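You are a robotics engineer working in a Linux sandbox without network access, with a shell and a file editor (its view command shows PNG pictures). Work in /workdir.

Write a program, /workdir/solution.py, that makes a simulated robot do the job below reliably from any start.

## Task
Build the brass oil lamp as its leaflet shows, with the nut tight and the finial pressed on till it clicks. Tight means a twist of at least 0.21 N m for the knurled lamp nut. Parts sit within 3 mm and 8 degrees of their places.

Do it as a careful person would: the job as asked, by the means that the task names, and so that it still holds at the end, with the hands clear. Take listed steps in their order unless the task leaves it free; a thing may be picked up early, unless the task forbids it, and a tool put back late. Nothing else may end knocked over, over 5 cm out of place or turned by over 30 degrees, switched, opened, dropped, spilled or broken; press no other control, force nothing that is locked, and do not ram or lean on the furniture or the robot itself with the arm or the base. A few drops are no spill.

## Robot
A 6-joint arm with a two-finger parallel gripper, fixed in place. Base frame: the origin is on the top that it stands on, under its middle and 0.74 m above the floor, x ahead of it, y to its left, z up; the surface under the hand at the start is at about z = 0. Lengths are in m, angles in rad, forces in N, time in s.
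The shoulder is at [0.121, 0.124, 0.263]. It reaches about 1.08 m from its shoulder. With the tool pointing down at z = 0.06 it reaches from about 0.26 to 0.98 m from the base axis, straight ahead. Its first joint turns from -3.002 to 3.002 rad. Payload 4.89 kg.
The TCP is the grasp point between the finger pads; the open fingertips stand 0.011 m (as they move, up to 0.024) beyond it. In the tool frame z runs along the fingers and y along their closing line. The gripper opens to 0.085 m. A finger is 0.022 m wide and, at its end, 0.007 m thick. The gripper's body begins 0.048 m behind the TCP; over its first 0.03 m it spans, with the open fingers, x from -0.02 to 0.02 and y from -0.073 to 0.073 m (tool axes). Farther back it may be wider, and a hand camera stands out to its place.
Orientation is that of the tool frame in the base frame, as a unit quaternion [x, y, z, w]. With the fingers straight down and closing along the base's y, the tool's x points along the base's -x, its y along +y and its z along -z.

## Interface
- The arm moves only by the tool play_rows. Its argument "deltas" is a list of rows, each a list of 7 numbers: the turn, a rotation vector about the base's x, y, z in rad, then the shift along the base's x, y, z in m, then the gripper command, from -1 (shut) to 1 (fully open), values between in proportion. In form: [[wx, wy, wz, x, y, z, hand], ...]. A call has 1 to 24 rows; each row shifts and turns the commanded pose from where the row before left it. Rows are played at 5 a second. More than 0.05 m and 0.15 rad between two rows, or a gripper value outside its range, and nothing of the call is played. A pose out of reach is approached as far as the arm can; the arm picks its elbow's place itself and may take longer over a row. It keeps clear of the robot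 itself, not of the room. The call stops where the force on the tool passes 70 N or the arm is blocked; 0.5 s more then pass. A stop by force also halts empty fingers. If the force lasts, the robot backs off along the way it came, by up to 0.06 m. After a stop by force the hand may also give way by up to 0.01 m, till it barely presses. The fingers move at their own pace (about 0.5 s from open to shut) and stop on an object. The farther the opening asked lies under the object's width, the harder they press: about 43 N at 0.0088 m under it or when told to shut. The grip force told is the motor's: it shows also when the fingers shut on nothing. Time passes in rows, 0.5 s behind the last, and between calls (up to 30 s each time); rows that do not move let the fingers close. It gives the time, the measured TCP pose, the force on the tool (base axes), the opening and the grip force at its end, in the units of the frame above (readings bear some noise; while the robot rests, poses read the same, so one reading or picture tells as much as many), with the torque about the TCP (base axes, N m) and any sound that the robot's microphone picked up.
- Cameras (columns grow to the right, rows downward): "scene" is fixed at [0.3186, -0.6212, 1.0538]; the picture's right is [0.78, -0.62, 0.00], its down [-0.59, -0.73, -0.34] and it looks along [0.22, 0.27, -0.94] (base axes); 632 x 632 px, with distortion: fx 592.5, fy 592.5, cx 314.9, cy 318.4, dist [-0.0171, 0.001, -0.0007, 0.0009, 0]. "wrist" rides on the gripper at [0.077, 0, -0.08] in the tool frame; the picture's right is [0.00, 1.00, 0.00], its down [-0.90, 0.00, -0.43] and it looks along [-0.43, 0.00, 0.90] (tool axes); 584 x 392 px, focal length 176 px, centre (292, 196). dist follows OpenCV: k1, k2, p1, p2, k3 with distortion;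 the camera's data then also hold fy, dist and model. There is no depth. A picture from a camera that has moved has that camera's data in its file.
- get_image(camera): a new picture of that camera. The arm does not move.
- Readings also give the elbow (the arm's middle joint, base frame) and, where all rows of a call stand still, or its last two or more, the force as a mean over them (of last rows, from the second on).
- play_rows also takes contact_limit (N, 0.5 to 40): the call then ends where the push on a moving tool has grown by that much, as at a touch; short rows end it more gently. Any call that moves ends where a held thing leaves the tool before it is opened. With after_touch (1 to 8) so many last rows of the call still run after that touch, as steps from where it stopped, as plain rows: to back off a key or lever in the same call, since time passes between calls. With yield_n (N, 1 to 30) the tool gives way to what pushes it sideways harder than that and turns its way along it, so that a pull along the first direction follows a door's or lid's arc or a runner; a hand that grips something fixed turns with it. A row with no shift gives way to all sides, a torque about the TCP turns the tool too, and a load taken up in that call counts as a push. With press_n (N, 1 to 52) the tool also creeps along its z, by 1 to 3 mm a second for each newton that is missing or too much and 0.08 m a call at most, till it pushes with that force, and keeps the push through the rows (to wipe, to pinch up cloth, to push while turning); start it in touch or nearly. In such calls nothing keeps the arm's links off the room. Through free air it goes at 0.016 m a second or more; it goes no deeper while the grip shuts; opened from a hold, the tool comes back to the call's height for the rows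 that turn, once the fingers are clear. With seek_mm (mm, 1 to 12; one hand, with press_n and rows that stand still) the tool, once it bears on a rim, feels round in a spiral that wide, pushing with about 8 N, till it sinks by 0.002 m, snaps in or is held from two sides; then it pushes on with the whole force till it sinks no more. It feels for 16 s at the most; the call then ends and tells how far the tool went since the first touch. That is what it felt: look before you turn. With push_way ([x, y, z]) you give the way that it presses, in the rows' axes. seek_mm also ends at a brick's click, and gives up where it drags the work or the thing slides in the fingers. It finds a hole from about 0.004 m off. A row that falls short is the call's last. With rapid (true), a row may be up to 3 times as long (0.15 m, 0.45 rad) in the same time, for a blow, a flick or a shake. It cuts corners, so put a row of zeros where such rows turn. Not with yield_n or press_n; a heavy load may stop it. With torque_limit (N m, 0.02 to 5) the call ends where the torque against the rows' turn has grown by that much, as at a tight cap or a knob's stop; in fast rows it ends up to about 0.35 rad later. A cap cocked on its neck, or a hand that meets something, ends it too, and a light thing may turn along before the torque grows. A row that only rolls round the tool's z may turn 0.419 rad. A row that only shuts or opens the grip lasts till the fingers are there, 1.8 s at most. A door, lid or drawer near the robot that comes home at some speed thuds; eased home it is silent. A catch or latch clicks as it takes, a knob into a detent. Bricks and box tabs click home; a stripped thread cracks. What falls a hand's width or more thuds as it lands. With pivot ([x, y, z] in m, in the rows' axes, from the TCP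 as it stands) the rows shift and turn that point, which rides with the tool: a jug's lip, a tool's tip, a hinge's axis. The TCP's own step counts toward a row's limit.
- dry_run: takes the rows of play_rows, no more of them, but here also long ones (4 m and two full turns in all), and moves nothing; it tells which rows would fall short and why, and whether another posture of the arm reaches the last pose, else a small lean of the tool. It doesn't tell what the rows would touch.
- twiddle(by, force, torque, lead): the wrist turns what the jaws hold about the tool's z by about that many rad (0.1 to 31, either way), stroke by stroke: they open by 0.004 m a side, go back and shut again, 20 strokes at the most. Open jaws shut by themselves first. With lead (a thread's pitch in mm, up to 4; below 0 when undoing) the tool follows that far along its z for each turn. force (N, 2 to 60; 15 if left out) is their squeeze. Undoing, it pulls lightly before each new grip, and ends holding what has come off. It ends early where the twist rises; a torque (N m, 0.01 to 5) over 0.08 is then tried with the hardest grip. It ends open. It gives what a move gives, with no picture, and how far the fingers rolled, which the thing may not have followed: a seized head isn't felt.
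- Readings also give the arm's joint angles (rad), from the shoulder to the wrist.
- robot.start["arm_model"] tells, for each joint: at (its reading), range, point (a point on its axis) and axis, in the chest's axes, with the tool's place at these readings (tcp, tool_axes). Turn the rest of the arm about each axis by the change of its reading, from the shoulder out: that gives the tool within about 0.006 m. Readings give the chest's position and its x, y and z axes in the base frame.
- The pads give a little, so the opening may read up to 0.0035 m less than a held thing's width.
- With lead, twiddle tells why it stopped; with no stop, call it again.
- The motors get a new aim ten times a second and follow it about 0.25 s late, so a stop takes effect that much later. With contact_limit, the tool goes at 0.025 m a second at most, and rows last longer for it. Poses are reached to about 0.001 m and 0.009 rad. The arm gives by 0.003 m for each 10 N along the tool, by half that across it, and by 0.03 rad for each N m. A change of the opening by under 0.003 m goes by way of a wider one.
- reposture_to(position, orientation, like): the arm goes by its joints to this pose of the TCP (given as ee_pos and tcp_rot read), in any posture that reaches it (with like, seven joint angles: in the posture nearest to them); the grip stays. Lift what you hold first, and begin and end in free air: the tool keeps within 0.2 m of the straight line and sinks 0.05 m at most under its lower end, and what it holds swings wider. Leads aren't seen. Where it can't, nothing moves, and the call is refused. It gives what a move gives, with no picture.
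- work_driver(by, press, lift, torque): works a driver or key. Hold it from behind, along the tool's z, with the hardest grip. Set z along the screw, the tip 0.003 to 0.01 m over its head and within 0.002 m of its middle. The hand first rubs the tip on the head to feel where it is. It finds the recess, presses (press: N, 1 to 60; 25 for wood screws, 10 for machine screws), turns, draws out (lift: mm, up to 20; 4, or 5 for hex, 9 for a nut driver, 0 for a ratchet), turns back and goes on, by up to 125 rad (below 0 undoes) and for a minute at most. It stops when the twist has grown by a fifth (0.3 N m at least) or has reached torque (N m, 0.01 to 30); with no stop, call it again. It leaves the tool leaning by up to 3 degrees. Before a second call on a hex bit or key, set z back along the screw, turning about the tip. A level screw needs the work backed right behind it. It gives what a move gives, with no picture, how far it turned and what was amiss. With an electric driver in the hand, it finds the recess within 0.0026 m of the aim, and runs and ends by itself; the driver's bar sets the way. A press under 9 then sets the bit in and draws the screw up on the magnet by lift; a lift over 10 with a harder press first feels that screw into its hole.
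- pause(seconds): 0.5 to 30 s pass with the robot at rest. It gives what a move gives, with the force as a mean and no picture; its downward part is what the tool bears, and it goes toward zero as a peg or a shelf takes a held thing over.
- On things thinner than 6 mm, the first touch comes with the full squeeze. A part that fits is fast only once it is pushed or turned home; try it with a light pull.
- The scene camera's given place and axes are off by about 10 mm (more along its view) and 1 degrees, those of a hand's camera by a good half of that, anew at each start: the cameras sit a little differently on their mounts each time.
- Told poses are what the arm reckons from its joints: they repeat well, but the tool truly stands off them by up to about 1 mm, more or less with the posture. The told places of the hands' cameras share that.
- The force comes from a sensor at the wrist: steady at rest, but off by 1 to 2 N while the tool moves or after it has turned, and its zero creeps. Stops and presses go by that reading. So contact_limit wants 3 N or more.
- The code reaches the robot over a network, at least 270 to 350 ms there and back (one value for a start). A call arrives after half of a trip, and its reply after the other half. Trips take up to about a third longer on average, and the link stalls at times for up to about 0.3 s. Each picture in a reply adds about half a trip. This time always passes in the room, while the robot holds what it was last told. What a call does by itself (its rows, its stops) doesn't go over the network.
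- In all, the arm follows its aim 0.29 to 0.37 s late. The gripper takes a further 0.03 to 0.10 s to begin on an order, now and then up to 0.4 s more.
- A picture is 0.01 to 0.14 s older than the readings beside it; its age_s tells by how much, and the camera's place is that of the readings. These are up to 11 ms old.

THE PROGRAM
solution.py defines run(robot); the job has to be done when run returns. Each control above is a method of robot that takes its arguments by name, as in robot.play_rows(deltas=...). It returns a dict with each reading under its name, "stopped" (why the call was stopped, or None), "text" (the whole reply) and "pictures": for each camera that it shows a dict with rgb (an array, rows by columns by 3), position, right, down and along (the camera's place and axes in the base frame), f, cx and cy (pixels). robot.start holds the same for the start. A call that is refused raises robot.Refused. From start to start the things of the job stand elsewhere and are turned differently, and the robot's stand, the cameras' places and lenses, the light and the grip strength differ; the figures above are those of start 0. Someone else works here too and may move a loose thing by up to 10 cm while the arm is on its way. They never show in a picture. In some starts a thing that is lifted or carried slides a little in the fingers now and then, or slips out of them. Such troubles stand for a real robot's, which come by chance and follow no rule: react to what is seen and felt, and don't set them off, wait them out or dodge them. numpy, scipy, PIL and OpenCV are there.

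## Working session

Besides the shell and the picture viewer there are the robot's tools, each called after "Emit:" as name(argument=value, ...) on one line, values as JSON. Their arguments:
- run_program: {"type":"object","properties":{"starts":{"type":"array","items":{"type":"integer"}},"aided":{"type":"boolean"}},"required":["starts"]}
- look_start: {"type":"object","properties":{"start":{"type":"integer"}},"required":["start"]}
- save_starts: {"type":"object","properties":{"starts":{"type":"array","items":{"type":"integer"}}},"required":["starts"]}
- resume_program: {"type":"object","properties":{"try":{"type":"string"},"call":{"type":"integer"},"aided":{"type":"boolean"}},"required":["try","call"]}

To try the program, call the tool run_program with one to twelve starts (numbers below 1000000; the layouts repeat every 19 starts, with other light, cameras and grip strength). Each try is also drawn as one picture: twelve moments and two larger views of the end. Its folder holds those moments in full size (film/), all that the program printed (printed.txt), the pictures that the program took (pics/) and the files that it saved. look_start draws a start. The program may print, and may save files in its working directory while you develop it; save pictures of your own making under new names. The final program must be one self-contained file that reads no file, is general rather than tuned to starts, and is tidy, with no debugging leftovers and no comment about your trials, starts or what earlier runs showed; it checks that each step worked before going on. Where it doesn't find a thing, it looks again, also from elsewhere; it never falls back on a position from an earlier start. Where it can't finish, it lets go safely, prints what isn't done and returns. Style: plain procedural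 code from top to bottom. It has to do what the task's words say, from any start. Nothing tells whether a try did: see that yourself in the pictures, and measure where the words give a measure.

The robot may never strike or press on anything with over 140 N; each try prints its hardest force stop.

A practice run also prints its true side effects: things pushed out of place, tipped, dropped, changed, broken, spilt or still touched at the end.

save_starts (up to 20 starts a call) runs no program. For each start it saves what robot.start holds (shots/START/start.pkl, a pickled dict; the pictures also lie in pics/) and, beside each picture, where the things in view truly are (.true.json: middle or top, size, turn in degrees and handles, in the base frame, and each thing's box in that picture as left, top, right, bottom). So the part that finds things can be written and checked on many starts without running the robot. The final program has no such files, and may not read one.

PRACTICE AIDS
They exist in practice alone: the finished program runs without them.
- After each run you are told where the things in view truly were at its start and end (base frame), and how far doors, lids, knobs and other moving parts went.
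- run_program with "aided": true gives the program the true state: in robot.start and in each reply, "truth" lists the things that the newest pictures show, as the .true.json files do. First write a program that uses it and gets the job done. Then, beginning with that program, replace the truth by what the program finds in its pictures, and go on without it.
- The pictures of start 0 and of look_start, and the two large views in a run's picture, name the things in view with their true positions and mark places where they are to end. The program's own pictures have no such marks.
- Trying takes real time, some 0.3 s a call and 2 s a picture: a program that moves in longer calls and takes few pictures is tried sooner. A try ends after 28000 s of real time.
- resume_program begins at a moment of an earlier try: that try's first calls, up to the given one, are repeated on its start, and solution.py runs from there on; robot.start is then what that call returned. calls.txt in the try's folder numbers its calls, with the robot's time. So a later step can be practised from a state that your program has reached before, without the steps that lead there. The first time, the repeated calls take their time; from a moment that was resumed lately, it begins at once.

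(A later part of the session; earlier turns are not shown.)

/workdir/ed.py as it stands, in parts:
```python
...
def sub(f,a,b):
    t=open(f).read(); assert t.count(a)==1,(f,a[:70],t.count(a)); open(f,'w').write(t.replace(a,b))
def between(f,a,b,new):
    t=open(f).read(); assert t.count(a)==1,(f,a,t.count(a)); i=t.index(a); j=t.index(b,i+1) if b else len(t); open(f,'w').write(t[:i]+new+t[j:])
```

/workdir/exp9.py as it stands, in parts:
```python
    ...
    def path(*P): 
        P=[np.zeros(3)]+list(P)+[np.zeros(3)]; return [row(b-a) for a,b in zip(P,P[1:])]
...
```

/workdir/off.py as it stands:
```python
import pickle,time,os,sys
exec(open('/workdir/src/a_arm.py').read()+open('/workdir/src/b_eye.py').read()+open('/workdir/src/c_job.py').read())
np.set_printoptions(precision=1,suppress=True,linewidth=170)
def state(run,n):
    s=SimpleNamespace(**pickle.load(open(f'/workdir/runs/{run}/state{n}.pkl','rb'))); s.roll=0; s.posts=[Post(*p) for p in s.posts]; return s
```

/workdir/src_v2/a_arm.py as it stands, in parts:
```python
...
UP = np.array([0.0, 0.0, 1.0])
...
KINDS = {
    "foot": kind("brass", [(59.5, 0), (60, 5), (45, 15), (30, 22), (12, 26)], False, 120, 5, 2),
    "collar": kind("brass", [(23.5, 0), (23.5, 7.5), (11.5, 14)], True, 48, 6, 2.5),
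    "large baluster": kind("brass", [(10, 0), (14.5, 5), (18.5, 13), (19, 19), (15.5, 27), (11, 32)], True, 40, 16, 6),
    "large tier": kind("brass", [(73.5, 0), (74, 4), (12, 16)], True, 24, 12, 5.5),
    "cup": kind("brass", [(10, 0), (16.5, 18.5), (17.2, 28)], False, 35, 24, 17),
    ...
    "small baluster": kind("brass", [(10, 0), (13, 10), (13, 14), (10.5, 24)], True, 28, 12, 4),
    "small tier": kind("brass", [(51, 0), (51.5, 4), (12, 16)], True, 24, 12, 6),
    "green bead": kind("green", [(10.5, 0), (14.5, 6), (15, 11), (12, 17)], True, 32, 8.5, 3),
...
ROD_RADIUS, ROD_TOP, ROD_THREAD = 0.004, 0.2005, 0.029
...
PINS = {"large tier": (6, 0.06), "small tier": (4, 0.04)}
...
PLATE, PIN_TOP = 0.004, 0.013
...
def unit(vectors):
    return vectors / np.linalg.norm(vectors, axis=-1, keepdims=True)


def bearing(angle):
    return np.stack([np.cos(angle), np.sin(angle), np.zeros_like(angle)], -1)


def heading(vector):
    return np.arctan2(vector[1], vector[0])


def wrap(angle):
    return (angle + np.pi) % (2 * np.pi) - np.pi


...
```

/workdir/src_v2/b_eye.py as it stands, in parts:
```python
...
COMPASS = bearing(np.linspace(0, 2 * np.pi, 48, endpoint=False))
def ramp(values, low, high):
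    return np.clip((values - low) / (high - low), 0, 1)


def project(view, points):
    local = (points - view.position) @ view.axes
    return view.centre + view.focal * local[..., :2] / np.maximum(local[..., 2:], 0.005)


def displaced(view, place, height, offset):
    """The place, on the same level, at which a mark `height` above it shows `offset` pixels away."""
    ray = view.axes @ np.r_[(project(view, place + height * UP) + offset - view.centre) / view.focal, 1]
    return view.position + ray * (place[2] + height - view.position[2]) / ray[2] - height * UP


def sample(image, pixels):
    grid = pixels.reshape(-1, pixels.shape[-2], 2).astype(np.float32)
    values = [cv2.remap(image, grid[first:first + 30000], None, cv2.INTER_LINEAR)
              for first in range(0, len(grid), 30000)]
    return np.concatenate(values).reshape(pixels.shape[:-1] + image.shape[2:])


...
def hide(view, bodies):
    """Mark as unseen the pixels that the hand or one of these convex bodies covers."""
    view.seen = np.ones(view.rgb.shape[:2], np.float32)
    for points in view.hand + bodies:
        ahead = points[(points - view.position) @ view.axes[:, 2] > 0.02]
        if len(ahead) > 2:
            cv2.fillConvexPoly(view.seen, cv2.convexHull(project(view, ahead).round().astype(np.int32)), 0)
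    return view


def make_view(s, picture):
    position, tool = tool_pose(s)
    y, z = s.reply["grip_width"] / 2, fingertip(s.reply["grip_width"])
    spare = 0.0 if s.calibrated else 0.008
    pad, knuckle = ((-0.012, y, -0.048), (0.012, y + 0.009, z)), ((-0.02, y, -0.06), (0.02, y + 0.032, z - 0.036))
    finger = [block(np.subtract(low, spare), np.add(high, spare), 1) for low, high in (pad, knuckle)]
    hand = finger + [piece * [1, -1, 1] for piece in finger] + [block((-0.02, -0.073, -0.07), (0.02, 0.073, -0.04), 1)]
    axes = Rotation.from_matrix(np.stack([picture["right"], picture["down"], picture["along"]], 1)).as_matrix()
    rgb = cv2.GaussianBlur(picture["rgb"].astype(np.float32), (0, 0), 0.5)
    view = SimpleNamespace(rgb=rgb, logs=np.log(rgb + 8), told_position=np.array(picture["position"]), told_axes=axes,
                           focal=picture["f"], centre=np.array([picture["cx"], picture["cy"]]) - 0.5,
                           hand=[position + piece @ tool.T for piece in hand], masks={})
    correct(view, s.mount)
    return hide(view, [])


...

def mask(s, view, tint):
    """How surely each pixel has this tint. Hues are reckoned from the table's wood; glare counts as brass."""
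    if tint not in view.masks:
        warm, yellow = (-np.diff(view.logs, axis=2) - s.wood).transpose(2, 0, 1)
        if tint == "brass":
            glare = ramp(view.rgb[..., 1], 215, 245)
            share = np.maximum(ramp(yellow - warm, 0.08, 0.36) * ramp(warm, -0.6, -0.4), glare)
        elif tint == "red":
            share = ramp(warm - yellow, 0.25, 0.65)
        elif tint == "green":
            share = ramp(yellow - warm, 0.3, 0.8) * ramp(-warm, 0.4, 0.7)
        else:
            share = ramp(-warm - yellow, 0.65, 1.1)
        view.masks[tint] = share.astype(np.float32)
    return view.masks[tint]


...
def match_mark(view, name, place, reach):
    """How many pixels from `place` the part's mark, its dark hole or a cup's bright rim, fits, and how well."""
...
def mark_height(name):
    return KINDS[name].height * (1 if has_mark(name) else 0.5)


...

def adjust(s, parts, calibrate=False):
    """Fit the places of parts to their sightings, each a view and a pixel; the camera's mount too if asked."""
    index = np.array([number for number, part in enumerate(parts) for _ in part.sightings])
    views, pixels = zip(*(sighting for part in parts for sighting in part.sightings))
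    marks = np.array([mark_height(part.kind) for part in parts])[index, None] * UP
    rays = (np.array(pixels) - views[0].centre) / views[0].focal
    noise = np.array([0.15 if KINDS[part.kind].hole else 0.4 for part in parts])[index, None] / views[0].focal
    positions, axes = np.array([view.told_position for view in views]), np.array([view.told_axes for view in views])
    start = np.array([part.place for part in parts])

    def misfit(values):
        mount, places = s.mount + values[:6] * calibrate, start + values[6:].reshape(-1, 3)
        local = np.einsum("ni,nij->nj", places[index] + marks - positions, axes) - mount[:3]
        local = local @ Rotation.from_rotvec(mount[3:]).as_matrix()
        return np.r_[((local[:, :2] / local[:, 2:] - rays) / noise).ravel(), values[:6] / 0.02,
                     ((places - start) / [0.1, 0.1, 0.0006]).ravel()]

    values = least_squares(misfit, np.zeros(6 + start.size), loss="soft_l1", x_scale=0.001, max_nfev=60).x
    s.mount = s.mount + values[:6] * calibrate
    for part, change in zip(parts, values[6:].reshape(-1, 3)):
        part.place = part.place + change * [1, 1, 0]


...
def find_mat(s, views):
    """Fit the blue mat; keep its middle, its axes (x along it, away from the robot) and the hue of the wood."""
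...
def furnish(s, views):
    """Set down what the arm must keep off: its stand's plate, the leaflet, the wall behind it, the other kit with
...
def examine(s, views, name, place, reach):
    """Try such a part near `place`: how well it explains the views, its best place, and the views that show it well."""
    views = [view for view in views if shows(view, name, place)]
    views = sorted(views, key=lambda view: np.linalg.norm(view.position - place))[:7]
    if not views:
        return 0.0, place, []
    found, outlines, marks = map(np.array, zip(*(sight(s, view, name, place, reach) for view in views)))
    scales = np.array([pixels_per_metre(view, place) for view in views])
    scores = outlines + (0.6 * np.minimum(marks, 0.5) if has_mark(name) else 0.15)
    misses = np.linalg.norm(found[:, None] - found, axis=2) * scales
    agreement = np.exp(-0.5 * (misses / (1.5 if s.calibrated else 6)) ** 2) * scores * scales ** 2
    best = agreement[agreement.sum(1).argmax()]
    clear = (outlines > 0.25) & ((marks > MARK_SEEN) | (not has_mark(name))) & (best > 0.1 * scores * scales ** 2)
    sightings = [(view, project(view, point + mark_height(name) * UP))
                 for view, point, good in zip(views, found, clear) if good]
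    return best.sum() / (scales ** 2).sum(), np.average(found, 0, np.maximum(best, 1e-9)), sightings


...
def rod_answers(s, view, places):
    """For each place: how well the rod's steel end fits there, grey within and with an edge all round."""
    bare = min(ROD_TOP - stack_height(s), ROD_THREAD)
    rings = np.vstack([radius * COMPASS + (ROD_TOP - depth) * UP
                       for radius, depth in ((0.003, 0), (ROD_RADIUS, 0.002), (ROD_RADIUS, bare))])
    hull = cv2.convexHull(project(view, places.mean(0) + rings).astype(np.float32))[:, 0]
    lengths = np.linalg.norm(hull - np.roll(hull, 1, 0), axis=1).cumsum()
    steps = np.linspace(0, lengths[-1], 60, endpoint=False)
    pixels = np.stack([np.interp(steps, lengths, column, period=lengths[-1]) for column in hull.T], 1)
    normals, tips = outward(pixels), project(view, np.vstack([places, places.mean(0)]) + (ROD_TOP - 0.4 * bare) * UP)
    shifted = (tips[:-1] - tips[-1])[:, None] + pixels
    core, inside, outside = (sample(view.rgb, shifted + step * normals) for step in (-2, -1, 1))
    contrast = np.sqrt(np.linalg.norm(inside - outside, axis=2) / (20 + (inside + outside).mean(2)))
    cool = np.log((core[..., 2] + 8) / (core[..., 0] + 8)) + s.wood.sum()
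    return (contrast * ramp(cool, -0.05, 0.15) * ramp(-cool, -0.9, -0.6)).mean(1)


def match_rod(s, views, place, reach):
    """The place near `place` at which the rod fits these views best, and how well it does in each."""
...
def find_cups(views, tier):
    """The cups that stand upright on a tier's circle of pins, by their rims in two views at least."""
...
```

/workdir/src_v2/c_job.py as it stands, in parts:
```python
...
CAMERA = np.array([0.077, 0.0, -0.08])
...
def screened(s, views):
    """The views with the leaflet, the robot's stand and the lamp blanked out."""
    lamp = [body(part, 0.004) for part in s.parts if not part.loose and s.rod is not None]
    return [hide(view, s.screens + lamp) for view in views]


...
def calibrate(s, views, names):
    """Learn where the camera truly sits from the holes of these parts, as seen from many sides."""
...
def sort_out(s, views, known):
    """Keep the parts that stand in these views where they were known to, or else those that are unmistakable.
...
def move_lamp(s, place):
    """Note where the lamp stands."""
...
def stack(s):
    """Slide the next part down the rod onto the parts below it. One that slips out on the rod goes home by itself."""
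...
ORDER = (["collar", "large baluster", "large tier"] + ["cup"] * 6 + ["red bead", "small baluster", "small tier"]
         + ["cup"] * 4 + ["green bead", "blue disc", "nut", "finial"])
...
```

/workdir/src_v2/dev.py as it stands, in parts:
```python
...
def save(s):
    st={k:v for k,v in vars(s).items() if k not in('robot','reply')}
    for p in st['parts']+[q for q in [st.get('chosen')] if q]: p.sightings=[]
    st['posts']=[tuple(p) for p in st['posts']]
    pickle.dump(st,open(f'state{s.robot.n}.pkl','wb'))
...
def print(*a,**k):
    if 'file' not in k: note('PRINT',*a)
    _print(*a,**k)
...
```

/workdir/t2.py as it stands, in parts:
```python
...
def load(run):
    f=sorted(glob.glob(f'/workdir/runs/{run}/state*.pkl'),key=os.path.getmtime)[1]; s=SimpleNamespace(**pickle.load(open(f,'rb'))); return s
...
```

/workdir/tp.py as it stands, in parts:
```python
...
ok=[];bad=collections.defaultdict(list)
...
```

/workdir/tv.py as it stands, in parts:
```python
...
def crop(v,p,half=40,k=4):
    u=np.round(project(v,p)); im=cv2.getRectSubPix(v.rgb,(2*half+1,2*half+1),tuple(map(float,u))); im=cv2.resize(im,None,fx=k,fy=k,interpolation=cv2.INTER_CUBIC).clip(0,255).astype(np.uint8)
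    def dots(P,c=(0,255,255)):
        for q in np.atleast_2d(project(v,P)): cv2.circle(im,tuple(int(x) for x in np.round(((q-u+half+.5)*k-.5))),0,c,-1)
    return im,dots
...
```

```bash
cd /workdir && grep -n "\.rgb\|sightings" src/b_eye.py src/c_job.py | cut -c1-170; python - <<'E'
from ed import *
sub(B,"view.seen = np.ones(view.rgb.shape[:2], np.float32)","view.seen = np.ones(view.logs.shape[:2], np.float32)")
sub(B,'''    rgb = cv2.GaussianBlur(picture["rgb"].astype(np.float32), (0, 0), 0.5)
    view = SimpleNamespace(rgb=rgb, logs=np.log(rgb + 8), told_position=np.array(picture["position"]), told_axes=axes,
''','''    logs = np.log(cv2.GaussianBlur(picture["rgb"].astype(np.float32), (0, 0), 0.5) + 8)
    view = SimpleNamespace(logs=logs, told_position=np.array(picture["position"]), told_axes=axes,
''')
sub(B,'''def mask(s, view, tint):''','''def colours(view):
    return np.exp(view.logs) - 8


def mask(s, view, tint):''')
sub(B,"glare = ramp(view.rgb[..., 1], 215, 245)","glare = ramp(colours(view)[..., 1], 215, 245)")
sub(B,"(sample(view.rgb, shifted + step * normals) for step in (-2, -1, 1))","(sample(colours(view), shifted + step * normals) for step in (-2, -1, 1))")
between(B,'def adjust(s, parts, calibrate=False):','    start = np.array([part.place for part in parts])','''def sighting(view, point):
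    """The told place and axes of a view's camera, its focal length, and the slopes at which it sees this point."""
    return view.told_position, view.told_axes, view.focal, (project(view, point) - view.centre) / view.focal


def adjust(s, parts, calibrate=False):
    """Fit the places of parts to their sightings; the camera's mount too if asked."""
    index = np.array([number for number, part in enumerate(parts) for _ in part.sightings])
    positions, axes, focals, rays = map(np.array, zip(*(seen for part in parts for seen in part.sightings)))
    marks = np.array([mark_height(part.kind) for part in parts])[index, None] * UP
    noise = np.array([0.15 if KINDS[part.kind].hole else 0.4 for part in parts])[index, None] / focals[:, None]
''')
sub(B,'''    sightings = [(view, project(view, point + mark_height(name) * UP))
                 for view, point, good in zip(views, found, clear) if good]
''','''    sightings = [sighting(view, point + mark_height(name) * UP)
                 for view, point, good in zip(views, found, clear) if good]
''')
sub(B,"its best place, and the views that show it well.","its best place, and its clear sightings.")
E
cat src/a_arm.py src/b_eye.py src/c_job.py > v/v3.py; timeout 500 python replay.py v/v3.py 034_start39 v/new39.pkl; python - <<'E'
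import pickle,numpy as np
a,b=(pickle.load(open(f'/workdir/v/{n}39.pkl','rb')) for n in('old','new'))
print(len(a),len(b),'same shapes',all(x[0]==y[0] and x[1].shape==y[1].shape for x,y in zip(a,b)),'max diff',max(abs(x[1]-y[1]).max() for x,y in zip(a,b) if x[1].shape==y[1].shape))
E
```

```text
src/b_eye.py:39:    view.seen = np.ones(view.rgb.shape[:2], np.float32)
src/b_eye.py:72:            glare = ramp(view.rgb[..., 1], 215, 245)
src/b_eye.py:163:    """Fit the places of parts to their sightings, each a view and a pixel; the camera's mount too if asked."""
src/b_eye.py:164:    index = np.array([number for number, part in enumerate(parts) for _ in part.sightings])
src/b_eye.py:165:    views, pixels = zip(*(sighting for part in parts for sighting in part.sightings))
src/b_eye.py:328:    sightings = [(view, project(view, point + mark_height(name) * UP))
src/b_eye.py:330:    return best.sum() / (scales ** 2).sum(), np.average(found, 0, np.maximum(best, 1e-9)), sightings
src/b_eye.py:339:                score, found, sightings = examine(s, views, name, place, 0.005 if s.calibrated else 0.012)
src/b_eye.py:342:                                                      sightings=sightings, blob=blobs[index], score=score)
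src/b_eye.py:425:    core, inside, outside = (sample(view.rgb, shifted + step * normals) for step in (-2, -1, 1))
src/c_job.py:77:    parts = [part for part in identify(s, views, find_blobs(s, views), names) if part.sightings]
src/c_job.py:268:        score, place, part.sightings = examine(s, views, part.kind, part.place, 0.003 if second else 0.012)
src/c_job.py:269:        if (score < LIKE_ENOUGH or (shape.hole and not part.sightings)
src/c_job.py:273:        if part.sightings:
imported 97
1 peak 99 now 99 :find_table
4 peak 121 now 115 collar:set_fingers<back_off<recover
20 peak 134 now 134 collar:travel<look_at<survey<recover
22 peak 217 now 181 collar:travel<look_at<close_calibration<survey
32 peak 257 now 194 collar:travel<look_at<measure_rod<recover
The lamp is built.
calls 603 peak 257 cpu 93
603 603 same shapes True max diff 2.2112423003761705e-11
```

```bash
cd /workdir; python - <<'E'
import glob,re,json
from PIL import Image,ImageDraw
fs=sorted(glob.glob('runs/037_start91/pics/*_wrist.png'),key=lambda f:int(re.findall(r'(\d+)_wrist',f)[0]))[-64:]
out=Image.new('RGB',(234*8,170*8))
for i,f in enumerate(fs):
    im=Image.open(f).convert('RGB').crop((92,0,492,290)).resize((234,170),Image.LANCZOS); ImageDraw.Draw(im).text((2,2),f[-13:-10],fill='yellow'); out.paste(im,(i%8*234,i//8*170))
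out.save('v/a.png')
E
```

```text
(no output)
```

View /workdir/v/a.png

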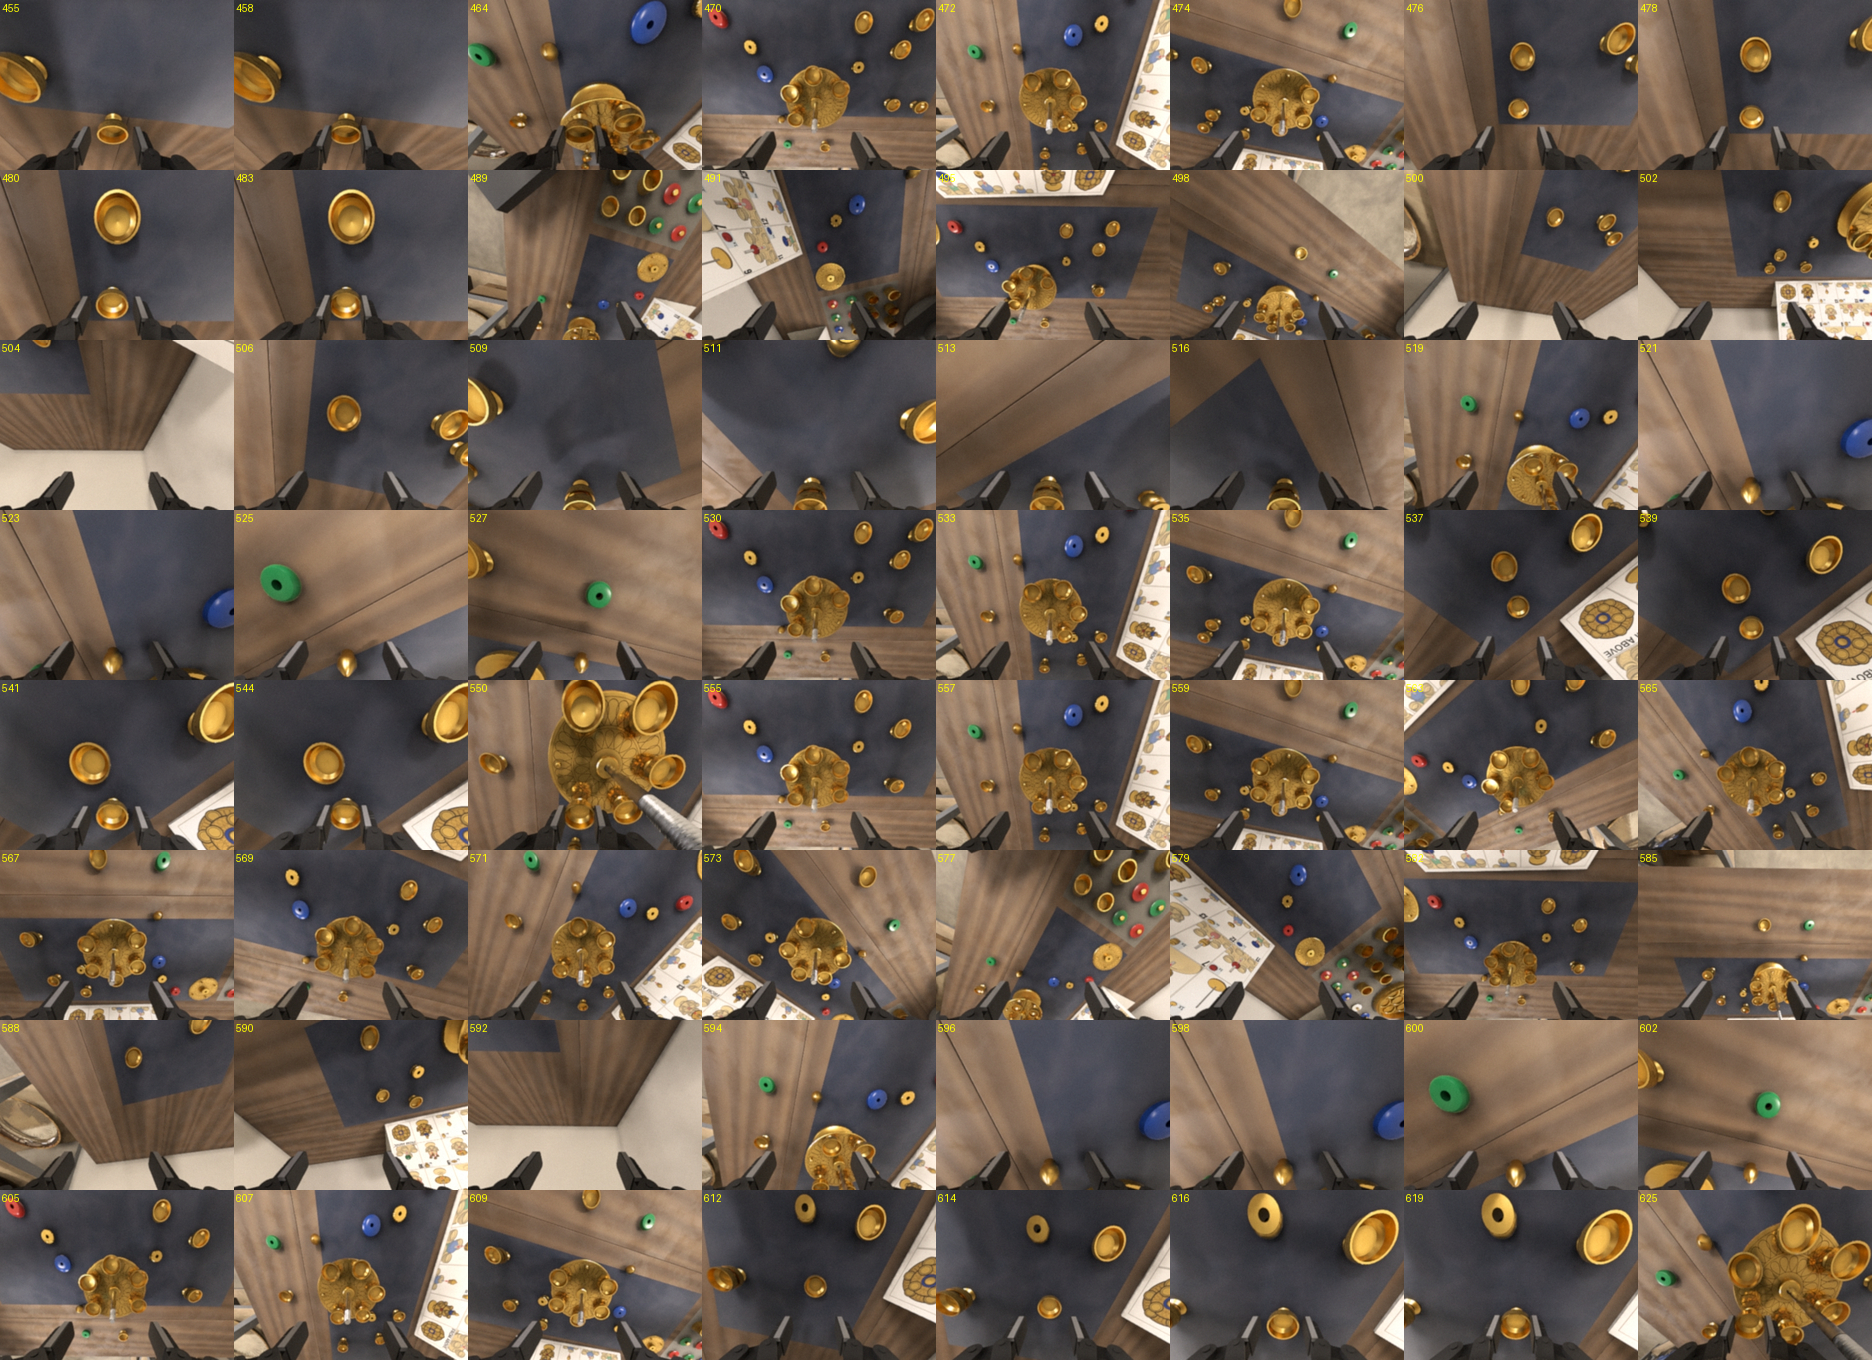

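```bash
cd /workdir && cat > pseudo.py <<'E'
"""Rebuild views from the saved pictures of an unaided run."""
exec(open('/workdir/off.py').read())
import glob,json
from PIL import Image
def numbers(run): return sorted(int(re.findall(r'(\d+)_wrist',f)[0]) for f in glob.glob(f'/workdir/runs/{run}/pics/*_wrist.png'))
def load(s,run,n,width=.085):
    f=f'/workdir/runs/{run}/pics/{n:03d}_wrist'; p=json.load(open(f+'.json')); p['rgb']=np.asarray(Image.open(f+'.png').convert('RGB'))
    Cm=np.stack([p['right'],p['down'],p['along']],1); T=np.array([[0,-.9016,-.4325],[1,0,0],[0,-.4325,.9016]])
    R=Rotation.from_matrix(Cm@T.T)
    s.reply=dict(ee_pos=np.array(p['position'])-R.apply(CAMERA),tcp_rot=R.as_quat(),grip_width=width)
    return make_view(s,p)
def begin(run):
    s=SimpleNamespace(random=np.random.default_rng(0),roll=0,mount=np.zeros(6),calibrated=False,untouched=True,needed=list(ORDER),parts=[],posts=[],solids=[],screens=[],rod=None,drags=0,chosen=None,held=None,load=None)
    N=numbers(run)[1:]
    for k in (1,3,5):
        V=[load(s,run,n) for n in N[:k]]
        if find_mat(s,V): break
    furnish(s,V); V=[load(s,run,n) for n in N[k:k+7]]
    calibrate(s,screened(s,V),[n for n in s.needed if n in PINS or KINDS[n].tint!='brass']); find_mat(s,[hide(v,[]) for v in V]); furnish(s,V)
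    sort_out(s,V,None); holed=[p.kind for p in s.parts if p.loose and KINDS[p.kind].hole]
    V+=[load(s,run,n) for n in N[k+7:k+12]]; calibrate(s,screened(s,V),holed); sort_out(s,V,None)
    V=[load(s,run,n) for n in N[k+12:k+15]]; move_lamp(s,match_rod(s,V,s.rod,.02)[0])
    return s
E
cat > t21.py <<'E'
exec(open('/workdir/pseudo.py').read())
run='037_start91'; s=begin(run); print(s.mount*1000,s.rod*1000,len(s.parts))
pickle.dump(vars(s)|{'posts':[]},open('v/s91.pkl','wb'))
tier=SimpleNamespace(kind='large tier',place=s.rod+.072*UP,axis=UP,loose=False); s.parts.append(tier)
for ns in ((470,472,474),(530,533,535),(555,557,559),(563,565,567),(569,571,573),(605,607,609)):
    V=[load(s,run,n) for n in ns]; p,a=match_rod(s,V,s.rod,.02); move_lamp(s,p)
    cups=find_cups(V,tier); print(ns,p*1000,[(round(np.degrees(heading(c.place-tier.place))),round(np.linalg.norm((c.place-tier.place)[:2])*1000,1)) for c in cups])
    if ns[0]==530: a0=np.angle(sum(np.exp(6j*heading(c.place-tier.place)) for c in cups))/6
    if ns[0]>540:
        for k in range(6):
            pl=tier.place+PLATE*UP+.06*bearing(np.array(a0+k*np.pi/3)); ms=[match_mark(v,'cup',pl,.005) for v in V]
            print('    ',round(np.degrees(wrap(a0+k*np.pi/3))),[(round(m[1],2),((displaced(v,pl,.028,m[0])-pl)[:2]*1000).round(1).tolist()) for v,m in zip(V,ms)])
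out=Image.new('RGB',(480*4,480*2))
for i,n in enumerate((555,557,559,605,506,509,513,516)):
    im=Image.open(f'runs/{run}/pics/{n}_wrist.png').convert('RGB'); v=load(s,run,n)
    c=project(v,(s.rod+.1*UP) if i<4 else v.position+(v.axes@[0,.0,1])*.1) if i<4 else np.array([292,170 if i==4 else 270])
    out.paste(im.crop((int(c[0]-80),int(c[1]-80),int(c[0]+80),int(c[1]+80))).resize((480,480),Image.LANCZOS),(i%4*480,i//4*480))
out.save('v/a.png')
E
python t21.py 2>&1 | cut -c1-200
```

```text
[ 5.4  4.6 -0.4  4.   5.7 -6.5] [ 578.2 -305.6    0. ] 20
(470, 472, 474) [ 599.2 -283.3    0. ] [(111, np.float64(59.1)), (51, np.float64(59.8)), (172, np.float64(59.8)), (-10, np.float64(59.7))]
(530, 533, 535) [ 599.1 -283.3    0. ] [(111, np.float64(59.1)), (51, np.float64(59.9)), (-10, np.float64(59.9)), (172, np.float64(59.8))]
(555, 557, 559) [ 599.1 -283.2    0. ] [(110, np.float64(59.1)), (50, np.float64(59.7)), (-10, np.float64(59.9)), (171, np.float64(59.9))]
     -9 [(0.35, [-0.9, -1.5]), (0.41, [-0.1, -1.2]), (0.6, [-0.5, -1.1])]
     51 [(0.43, [0.4, -1.1]), (0.53, [0.6, -0.9]), (0.48, [0.8, -0.4])]
     111 [(0.57, [0.6, -0.8]), (0.41, [1.2, -0.5]), (0.68, [1.1, -0.5])]
     171 [(0.38, [-0.3, -0.4]), (0.29, [-0.3, -0.1]), (0.53, [0.4, 0.1])]
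     -129 [(0.06, [4.3, 2.6]), (0.04, [-0.2, -8.0]), (0.15, [1.5, 1.6])]
     -69 [(0.28, [-1.0, -1.4]), (0.37, [-0.9, -1.3]), (0.45, [-0.8, -0.9])]
(563, 565, 567) [ 599.  -282.7    0. ] [(110, np.float64(58.7)), (50, np.float64(59.7)), (-11, np.float64(60.0)), (171, np.float64(59.7))]
     -9 [(0.45, [-0.7, -1.8]), (0.42, [-0.1, -1.8]), (0.55, [-0.1, -1.1])]
     51 [(0.58, [1.0, -1.3]), (0.4, [0.9, -1.4]), (0.52, [0.6, -0.9])]
     111 [(0.6, [1.1, -1.2]), (0.35, [0.8, -1.4]), (0.69, [0.9, -0.8])]
     171 [(0.42, [-0.0, -0.5]), (0.36, [0.5, -1.0]), (0.49, [0.6, -0.6])]
     -129 [(0.05, [4.9, 5.6]), (0.06, [-4.2, -5.1]), (0.15, [0.0, 2.5])]
     -69 [(0.29, [-1.0, -1.1]), (0.32, [0.3, -1.5]), (0.44, [-0.3, -1.6])]
(569, 571, 573) [ 599.2 -283.2    0. ] [(110, np.float64(59.0)), (50, np.float64(59.6)), (-10, np.float64(59.6)), (171, np.float64(59.8))]
     -9 [(0.39, [-0.7, -1.4]), (0.33, [0.6, -0.7]), (0.59, [-0.4, -1.3])]
     51 [(0.32, [0.3, -1.2]), (0.58, [0.8, -0.9]), (0.69, [0.3, -0.9])]
     111 [(0.51, [1.0, -0.9]), (0.52, [0.9, -0.6]), (0.64, [0.9, -0.6])]
     171 [(0.41, [-0.0, -0.4]), (0.32, [-0.7, -0.5]), (0.59, [0.2, 0.2])]
     -129 [(0.03, [-5.0, 1.5]), (0.05, [3.9, 3.7]), (0.14, [6.1, -0.5])]
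     -69 [(0.21, [-1.2, -1.3]), (0.43, [-0.6, -1.2]), (0.37, [-0.8, -0.7])]
(605, 607, 609) [ 599.  -283.2    0. ] [(110, np.float64(59.2)), (50, np.float64(59.9)), (-10, np.float64(59.9)), (171, np.float64(59.6)), (-70, np.float64(61.0))]
     -9 [(0.34, [-0.4, -1.3]), (0.42, [-0.2, -1.4]), (0.58, [-0.4, -1.1])]
     51 [(0.37, [0.6, -1.1]), (0.53, [0.8, -0.9]), (0.52, [0.6, -0.5])]
     111 [(0.56, [0.7, -0.8]), (0.37, [1.1, -0.4]), (0.67, [0.7, -0.3])]
     171 [(0.44, [0.4, -0.3]), (0.27, [-0.3, -0.3]), (0.49, [0.4, 0.1])]
     -129 [(0.06, [5.5, 1.5]), (0.06, [-1.0, -6.3]), (0.13, [1.6, 1.6])]
     -69 [(0.29, [-0.8, -1.0]), (0.39, [-0.6, -1.3]), (0.46, [-0.8, -1.0])]
```

View /workdir/v/a.png

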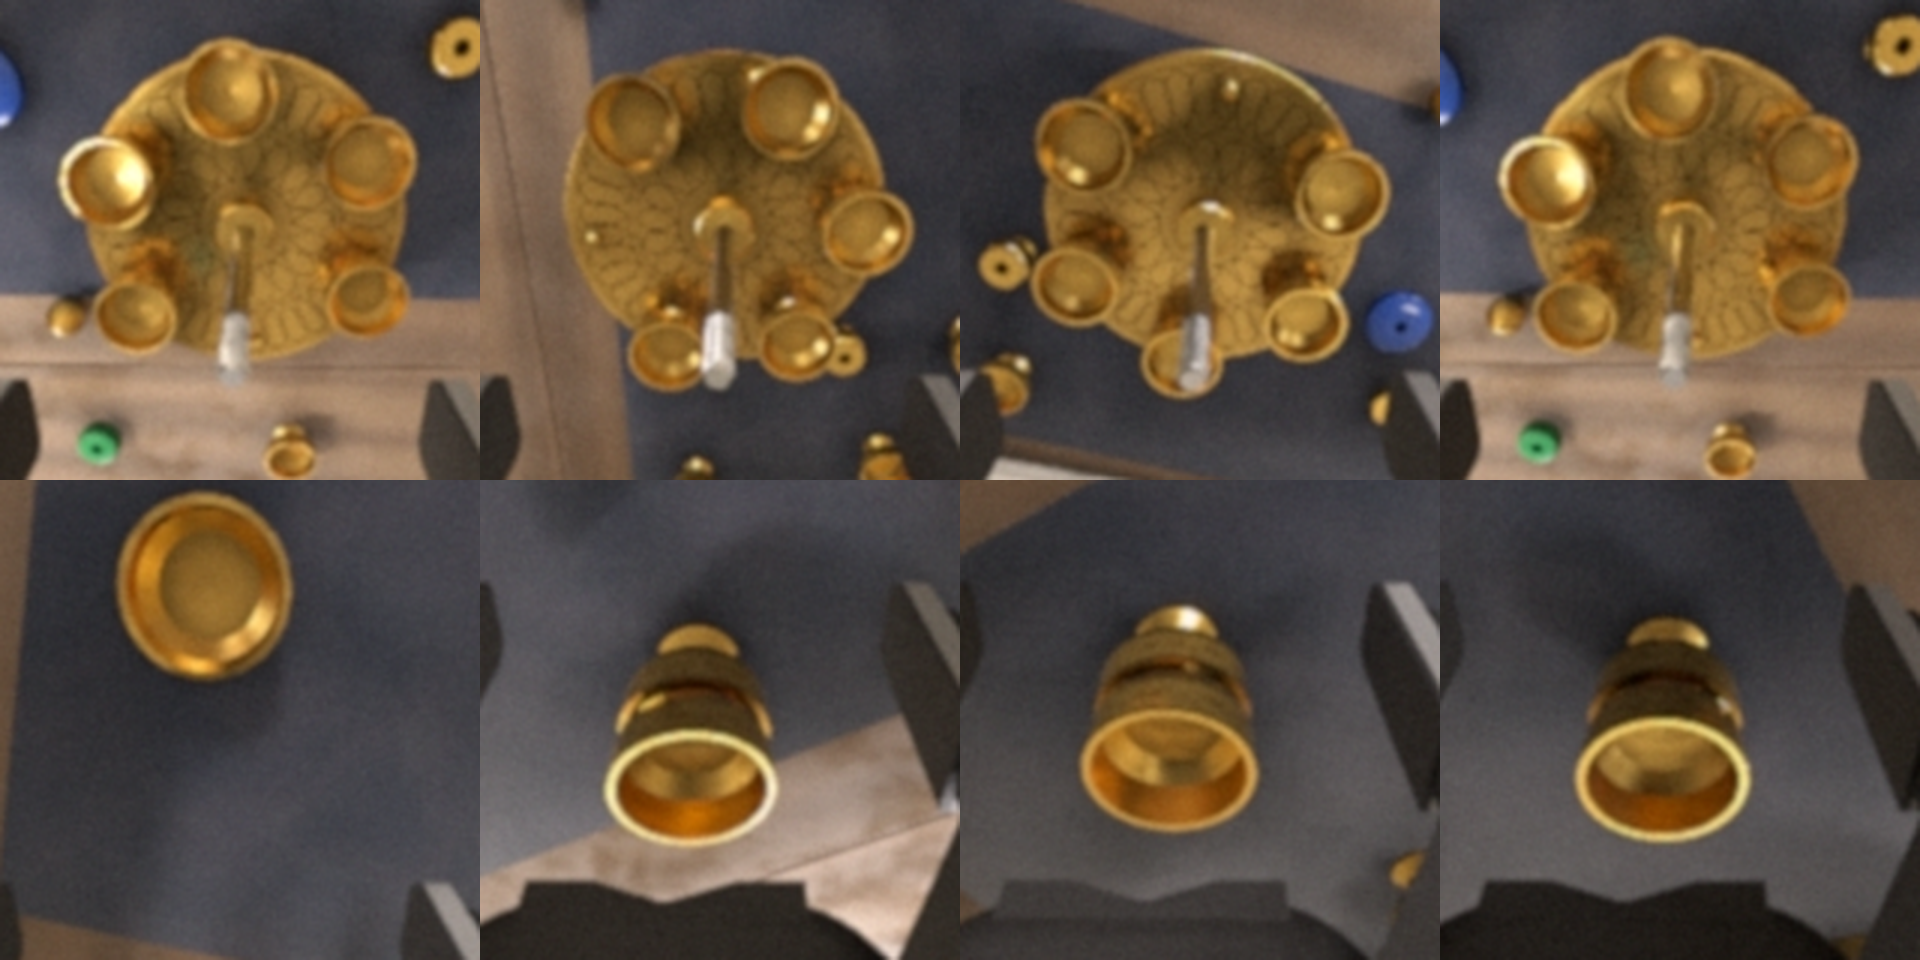

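```bash
cd /workdir; cat > t22.py <<'E'
exec(open('/workdir/pseudo.py').read())
def peaks(views,tier):
    radius,trials,out=PINS[tier.kind][1],[],[]
    for place in tier.place+PLATE*UP+radius*COMPASS:
        ms=[match_mark(v,'cup',place,.005) for v in views]
        found=np.array([displaced(v,place,.028,o) for v,(o,_) in zip(views,ms)]); a=np.array([x for _,x in ms])
        w=a*(np.linalg.norm(found-found[a.argmax()],axis=1)<.003)*(a>.1)
        if (w>0).sum()>1: trials.append((w.sum(),np.average(found,0,w),a))
    for sc,p,a in sorted(trials,key=lambda t:-t[0]):
        if abs(np.linalg.norm((p-tier.place)[:2])-radius)<.0035 and all(np.linalg.norm(p-q[1])>.03 for q in out): out.append((sc,p,a))
    return out
runs=sorted(os.path.basename(d) for d in glob.glob('runs/03[578]_start*'))[int(sys.argv[1])::2]
res=[]
for run in runs:
    try: s=begin(run)
    except Exception as e: print(run,'skip',repr(e)[:60]); continue
    N=numbers(run); J={n:json.load(open(f'runs/{run}/pics/{n:03d}_wrist.json')) for n in N}
    zc=ROD_TOP+.135*np.cos(.65); ok=[n for n in N if abs(J[n]['position'][2]-zc)<.003 and J[n]['along'][2]<-.85]
    T=[]; i=0
    while i+2<len(ok):
        if N.index(ok[i+2])-N.index(ok[i])==2: T.append(ok[i:i+3]); i+=3
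        else: i+=1
    kind_='large tier'; line=[]
    for ns in T[1:]:
        V=[load(s,run,n) for n in ns]
        g=np.mean([v.told_position+.135*np.sin(.65)*unit(v.told_axes[:,2]*[1,1,0]) for v in V],0)*[1,1,0]
        tier=SimpleNamespace(kind=kind_,place=g+(.072 if kind_[0]=='l' else .129)*UP,axis=UP,loose=False); s.parts=[tier]
        p,a=match_rod(s,V,g,.004); tier.place[:2]=p[:2]
        P=peaks(V,tier); old=len(find_cups(V,tier)); res.append((run,ns,kind_,old,[(round(q[0],2),q[2].round(2)) for q in P]))
        line.append('%s%d'%(kind_[0],old))
        if old==6: kind_='small tier'
    print(run,*line,flush=True)
pickle.dump(res,open(f'v/t22_{sys.argv[1]}.pkl','wb'))
E
(OMP_NUM_THREADS=1 timeout 1500 python t22.py 0 > v/t22_0.txt 2>&1 &); OMP_NUM_THREADS=1 timeout 1500 python t22.py 1 > v/t22_1.txt 2>&1; sleep 15; cat v/t22_[01].txt | cut -c1-150
```

```text
035_start60 l0 l1 l2 l3 l4 l5 l6 s0 s1 s2 s3 s4 s4
035_start63 l0 l1 l2 l3 l4 l5 l6 s0 s1 s2 s3 s4
035_start67 l0 l0 l1 l2 l3 l4 l5 l6 s0 s0 s1 s2 s2 s3 s4
035_start69 l0 l1 l2 l3 l4 l5 l6 s0 s1 s2 s3 s4
035_start71
035_start74 l0 l1 l2 l3 l4 l5 l6 s0 s1 s2 s3 s4
037_start77 l0 l1 l2 l3 l4 l5 l6 s0 s1 s2 s3 s3 s4
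037_start80 l0 l0 l0 l1 l2 l3 l4 l5 l6 s0 s1 s1 s2 s3 s3 s3 s4
037_start83 l0 l1 l2 l3 l4 l5 l6 s0 s1 s2 s3 s4
037_start89 l0 l0 l0 l1 l2 l3 l4 l5 l6 s0 s1 s2 s3 s4
037_start91 l0 l0 l1 l1 l1 l2 l1 l2 l2 l3 l4 l4 l4 l4 l4 l5
037_start94 l0 l1 l1 l2 l3 l4 l4 l5 l5 l5 l6
038_start128 l0 l0 l1 l1 l2 l3 l4 l5 l6 s0 s1 s2 s3 s4
038_start130 l0 l0 l0 l1 l2 l3 l4 l5 l5 l6 s0 s0 s0 s1 s2 s3 s4
038_start95 l0 l0 l1 l2 l3 l4 l5 l6 s0 s0 s1 s2 s3 s4
035_start62 l0 l1 l2 l3 l4 l4 l5 l6 s0 s0 s0 s1 s2 s3 s3 s3 s4
035_start65 l0 l1 l2 l3 l4 l5 l6 s0 s1 s2 s3 s4 s4
035_start68 l0 l1 l2 l3 l4 l5 l6 s0 s1 s2 s3 s4
035_start70 l0 l0 l1 l1 l2 l3 l3 l4 l5 l5 l5 l6 s0 s0 s0 s1 s1 s1 s2 s2 s2 s2 s3 s3 s3 s3 s3 s3 s3 s3 s3 s3 s3 s3 s3 s3 s3
035_start72 l0 l1 l1 l2 l3 l4 l5 l6 s0 s0 s1 s2 s3 s3 s3 s3 s3 s3 s3 s3 s3 s3 s3 s3 s3 s3 s3 s4
037_start76 l0 l1 l2 l3 l4 l5 l6 s0 s1 s2 s3 s4
037_start78 l0 l1 l2 l3 l4 l5 l6 s0 s1 s2 s3 s4
037_start81 l0 l1 l1 l2 l3 l4 l5 l6 s0 s1 s2 s3 s4
037_start85 l0 l1 l2 l3 l4 l5 l6 s0 s1 s2 s3 s4
037_start90 l0 l1 l1 l2 l3 l4 l5 l6 s0 s1 s2 s3 s4
037_start92 l0 l0 l0 l1 l2 l3 l4 l5 l6 s0 s1 s2 s3 s4
038_start123 l0 l0 l1 l2 l3 l4 l5 l6 s0 s1 s1 s2 s3 s3 s3 s3 s4
038_start129 l0 l1 l2 l2 l3 l4 l5 l5 l6 s0 s1 s2 s3 s4
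038_start132 l0 l0 l0 l1 l2 l3 l4 l5 l6 s0 s1 s2 s3 s4
038_start96 l0 l1 l2 l2 l3 l4 l4 l5 l5 l6 s0 s1 s2 s3 s4
```

```bash
cd /workdir; md5sum solution.py final_v2.py; python - <<'E'
import pickle,numpy as np
R=sum((pickle.load(open(f'v/t22_{i}.pkl','rb')) for i in (0,1)),[])
sc=np.array([p[0] for r in R for p in r[4]])
h,e=np.histogram(sc,np.arange(0.2,2.8,.1)); print(len(R),'triples'); print(' '.join(f'{a:.1f}:{n}' for a,n in zip(e,h)))
for r in R:
    for p in r[4]:
        if .55<p[0]<1.0: print(r[0],r[1],r[2][0],'old count',r[3],'new',sum(q[0]>.8 for q in r[4]),p[0],p[1])
E
```

```text
ee199f04b97ea70c53d197d82871d7fd  solution.py
ee199f04b97ea70c53d197d82871d7fd  final_v2.py
435 triples
0.2:116 0.3:256 0.4:136 0.5:51 0.6:20 0.7:1 0.8:1 0.9:0 1.0:3 1.1:3 1.2:13 1.3:16 1.4:12 1.5:29 1.6:36 1.7:44 1.8:63 1.9:93 2.0:111 2.1:105 2.2:82 2.3:87 2.4:100 2.5:104 2.6:89
035_start60 [431, 442, 444] s old count 0 new 0 0.65 [0.26 0.21 0.18]
035_start63 [191, 193, 196] l old count 0 new 0 0.65 [0.26 0.29 0.1 ]
035_start63 [191, 193, 196] l old count 0 new 0 0.64 [0.12 0.26 0.26]
035_start63 [191, 193, 196] l old count 0 new 0 0.59 [0.08 0.34 0.25]
035_start63 [191, 193, 196] l old count 0 new 0 0.57 [0.31 0.21 0.26]
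035_start63 [226, 228, 231] l old count 1 new 1 0.64 [0.18 0.15 0.31]
035_start63 [253, 255, 258] l old count 2 new 2 0.73 [0.34 0.15 0.24]
035_start63 [453, 461, 463] s old count 0 new 0 0.65 [0.31 0.11 0.34]
035_start63 [453, 461, 463] s old count 0 new 0 0.62 [0.28 0.14 0.34]
035_start67 [219, 221, 223] l old count 0 new 0 0.58 [0.29 0.3  0.18]
035_start67 [255, 257, 259] l old count 1 new 1 0.66 [0.25 0.27 0.39]
035_start67 [255, 257, 259] l old count 1 new 1 0.6 [0.33 0.26 0.24]
035_start67 [255, 257, 259] l old count 1 new 1 0.59 [0.33 0.12 0.14]
035_start67 [283, 285, 287] l old count 2 new 3 0.86 [0.14 0.32 0.39]
035_start67 [283, 285, 287] l old count 2 new 3 0.67 [0.27 0.29 0.39]
035_start67 [312, 315, 317] l old count 3 new 3 0.62 [0.22 0.34 0.29]
035_start67 [489, 491, 493] s old count 0 new 0 0.58 [0.32 0.13 0.26]
035_start74 [175, 178, 180] l old count 0 new 0 0.6 [0.24 0.36 0.09]
035_start74 [431, 441, 443] s old count 0 new 0 0.6 [0.38 0.23 0.23]
035_start74 [466, 468, 470] s old count 1 new 1 0.59 [0.25 0.22 0.13]
037_start77 [201, 203, 205] l old count 1 new 1 0.57 [0.23 0.29 0.27]
037_start77 [228, 230, 232] l old count 2 new 2 0.64 [0.25 0.33 0.3 ]
037_start77 [228, 230, 232] l old count 2 new 2 0.63 [0.15 0.28 0.2 ]
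037_start77 [256, 258, 260] l old count 3 new 3 0.56 [0.26 0.3  0.23]
037_start77 [283, 285, 287] l old count 4 new 4 0.61 [0.29 0.32 0.23]
037_start77 [438, 440, 442] s old count 0 new 0 0.62 [0.2  0.28 0.14]
037_start77 [438, 440, 442] s old count 0 new 0 0.62 [0.25 0.37 0.1 ]
037_start77 [465, 467, 469] s old count 1 new 1 0.68 [0.11 0.36 0.21]
037_start77 [465, 467, 469] s old count 1 new 1 0.56 [0.2  0.25 0.1 ]
037_start77 [490, 492, 494] s old count 2 new 2 0.69 [0.15 0.31 0.23]
037_start77 [549, 552, 554] s old count 3 new 3 0.63 [0.15 0.2  0.29]
038_start130 [174, 176, 178] l old count 0 new 0 0.58 [0.29 0.14 0.15]
038_start130 [209, 211, 213] l old count 0 new 0 0.58 [0.16 0.21 0.21]
038_start130 [600, 602, 604] s old count 0 new 0 0.63 [0.14 0.23 0.25]
035_start65 [478, 480, 482] s old count 2 new 2 0.56 [0.13 0.24 0.19]
037_start90 [222, 224, 226] l old count 1 new 1 0.69 [0.15 0.17 0.36]
038_start123 [511, 513, 515] s old count 1 new 1 0.63 [0.29 0.11 0.22]
```

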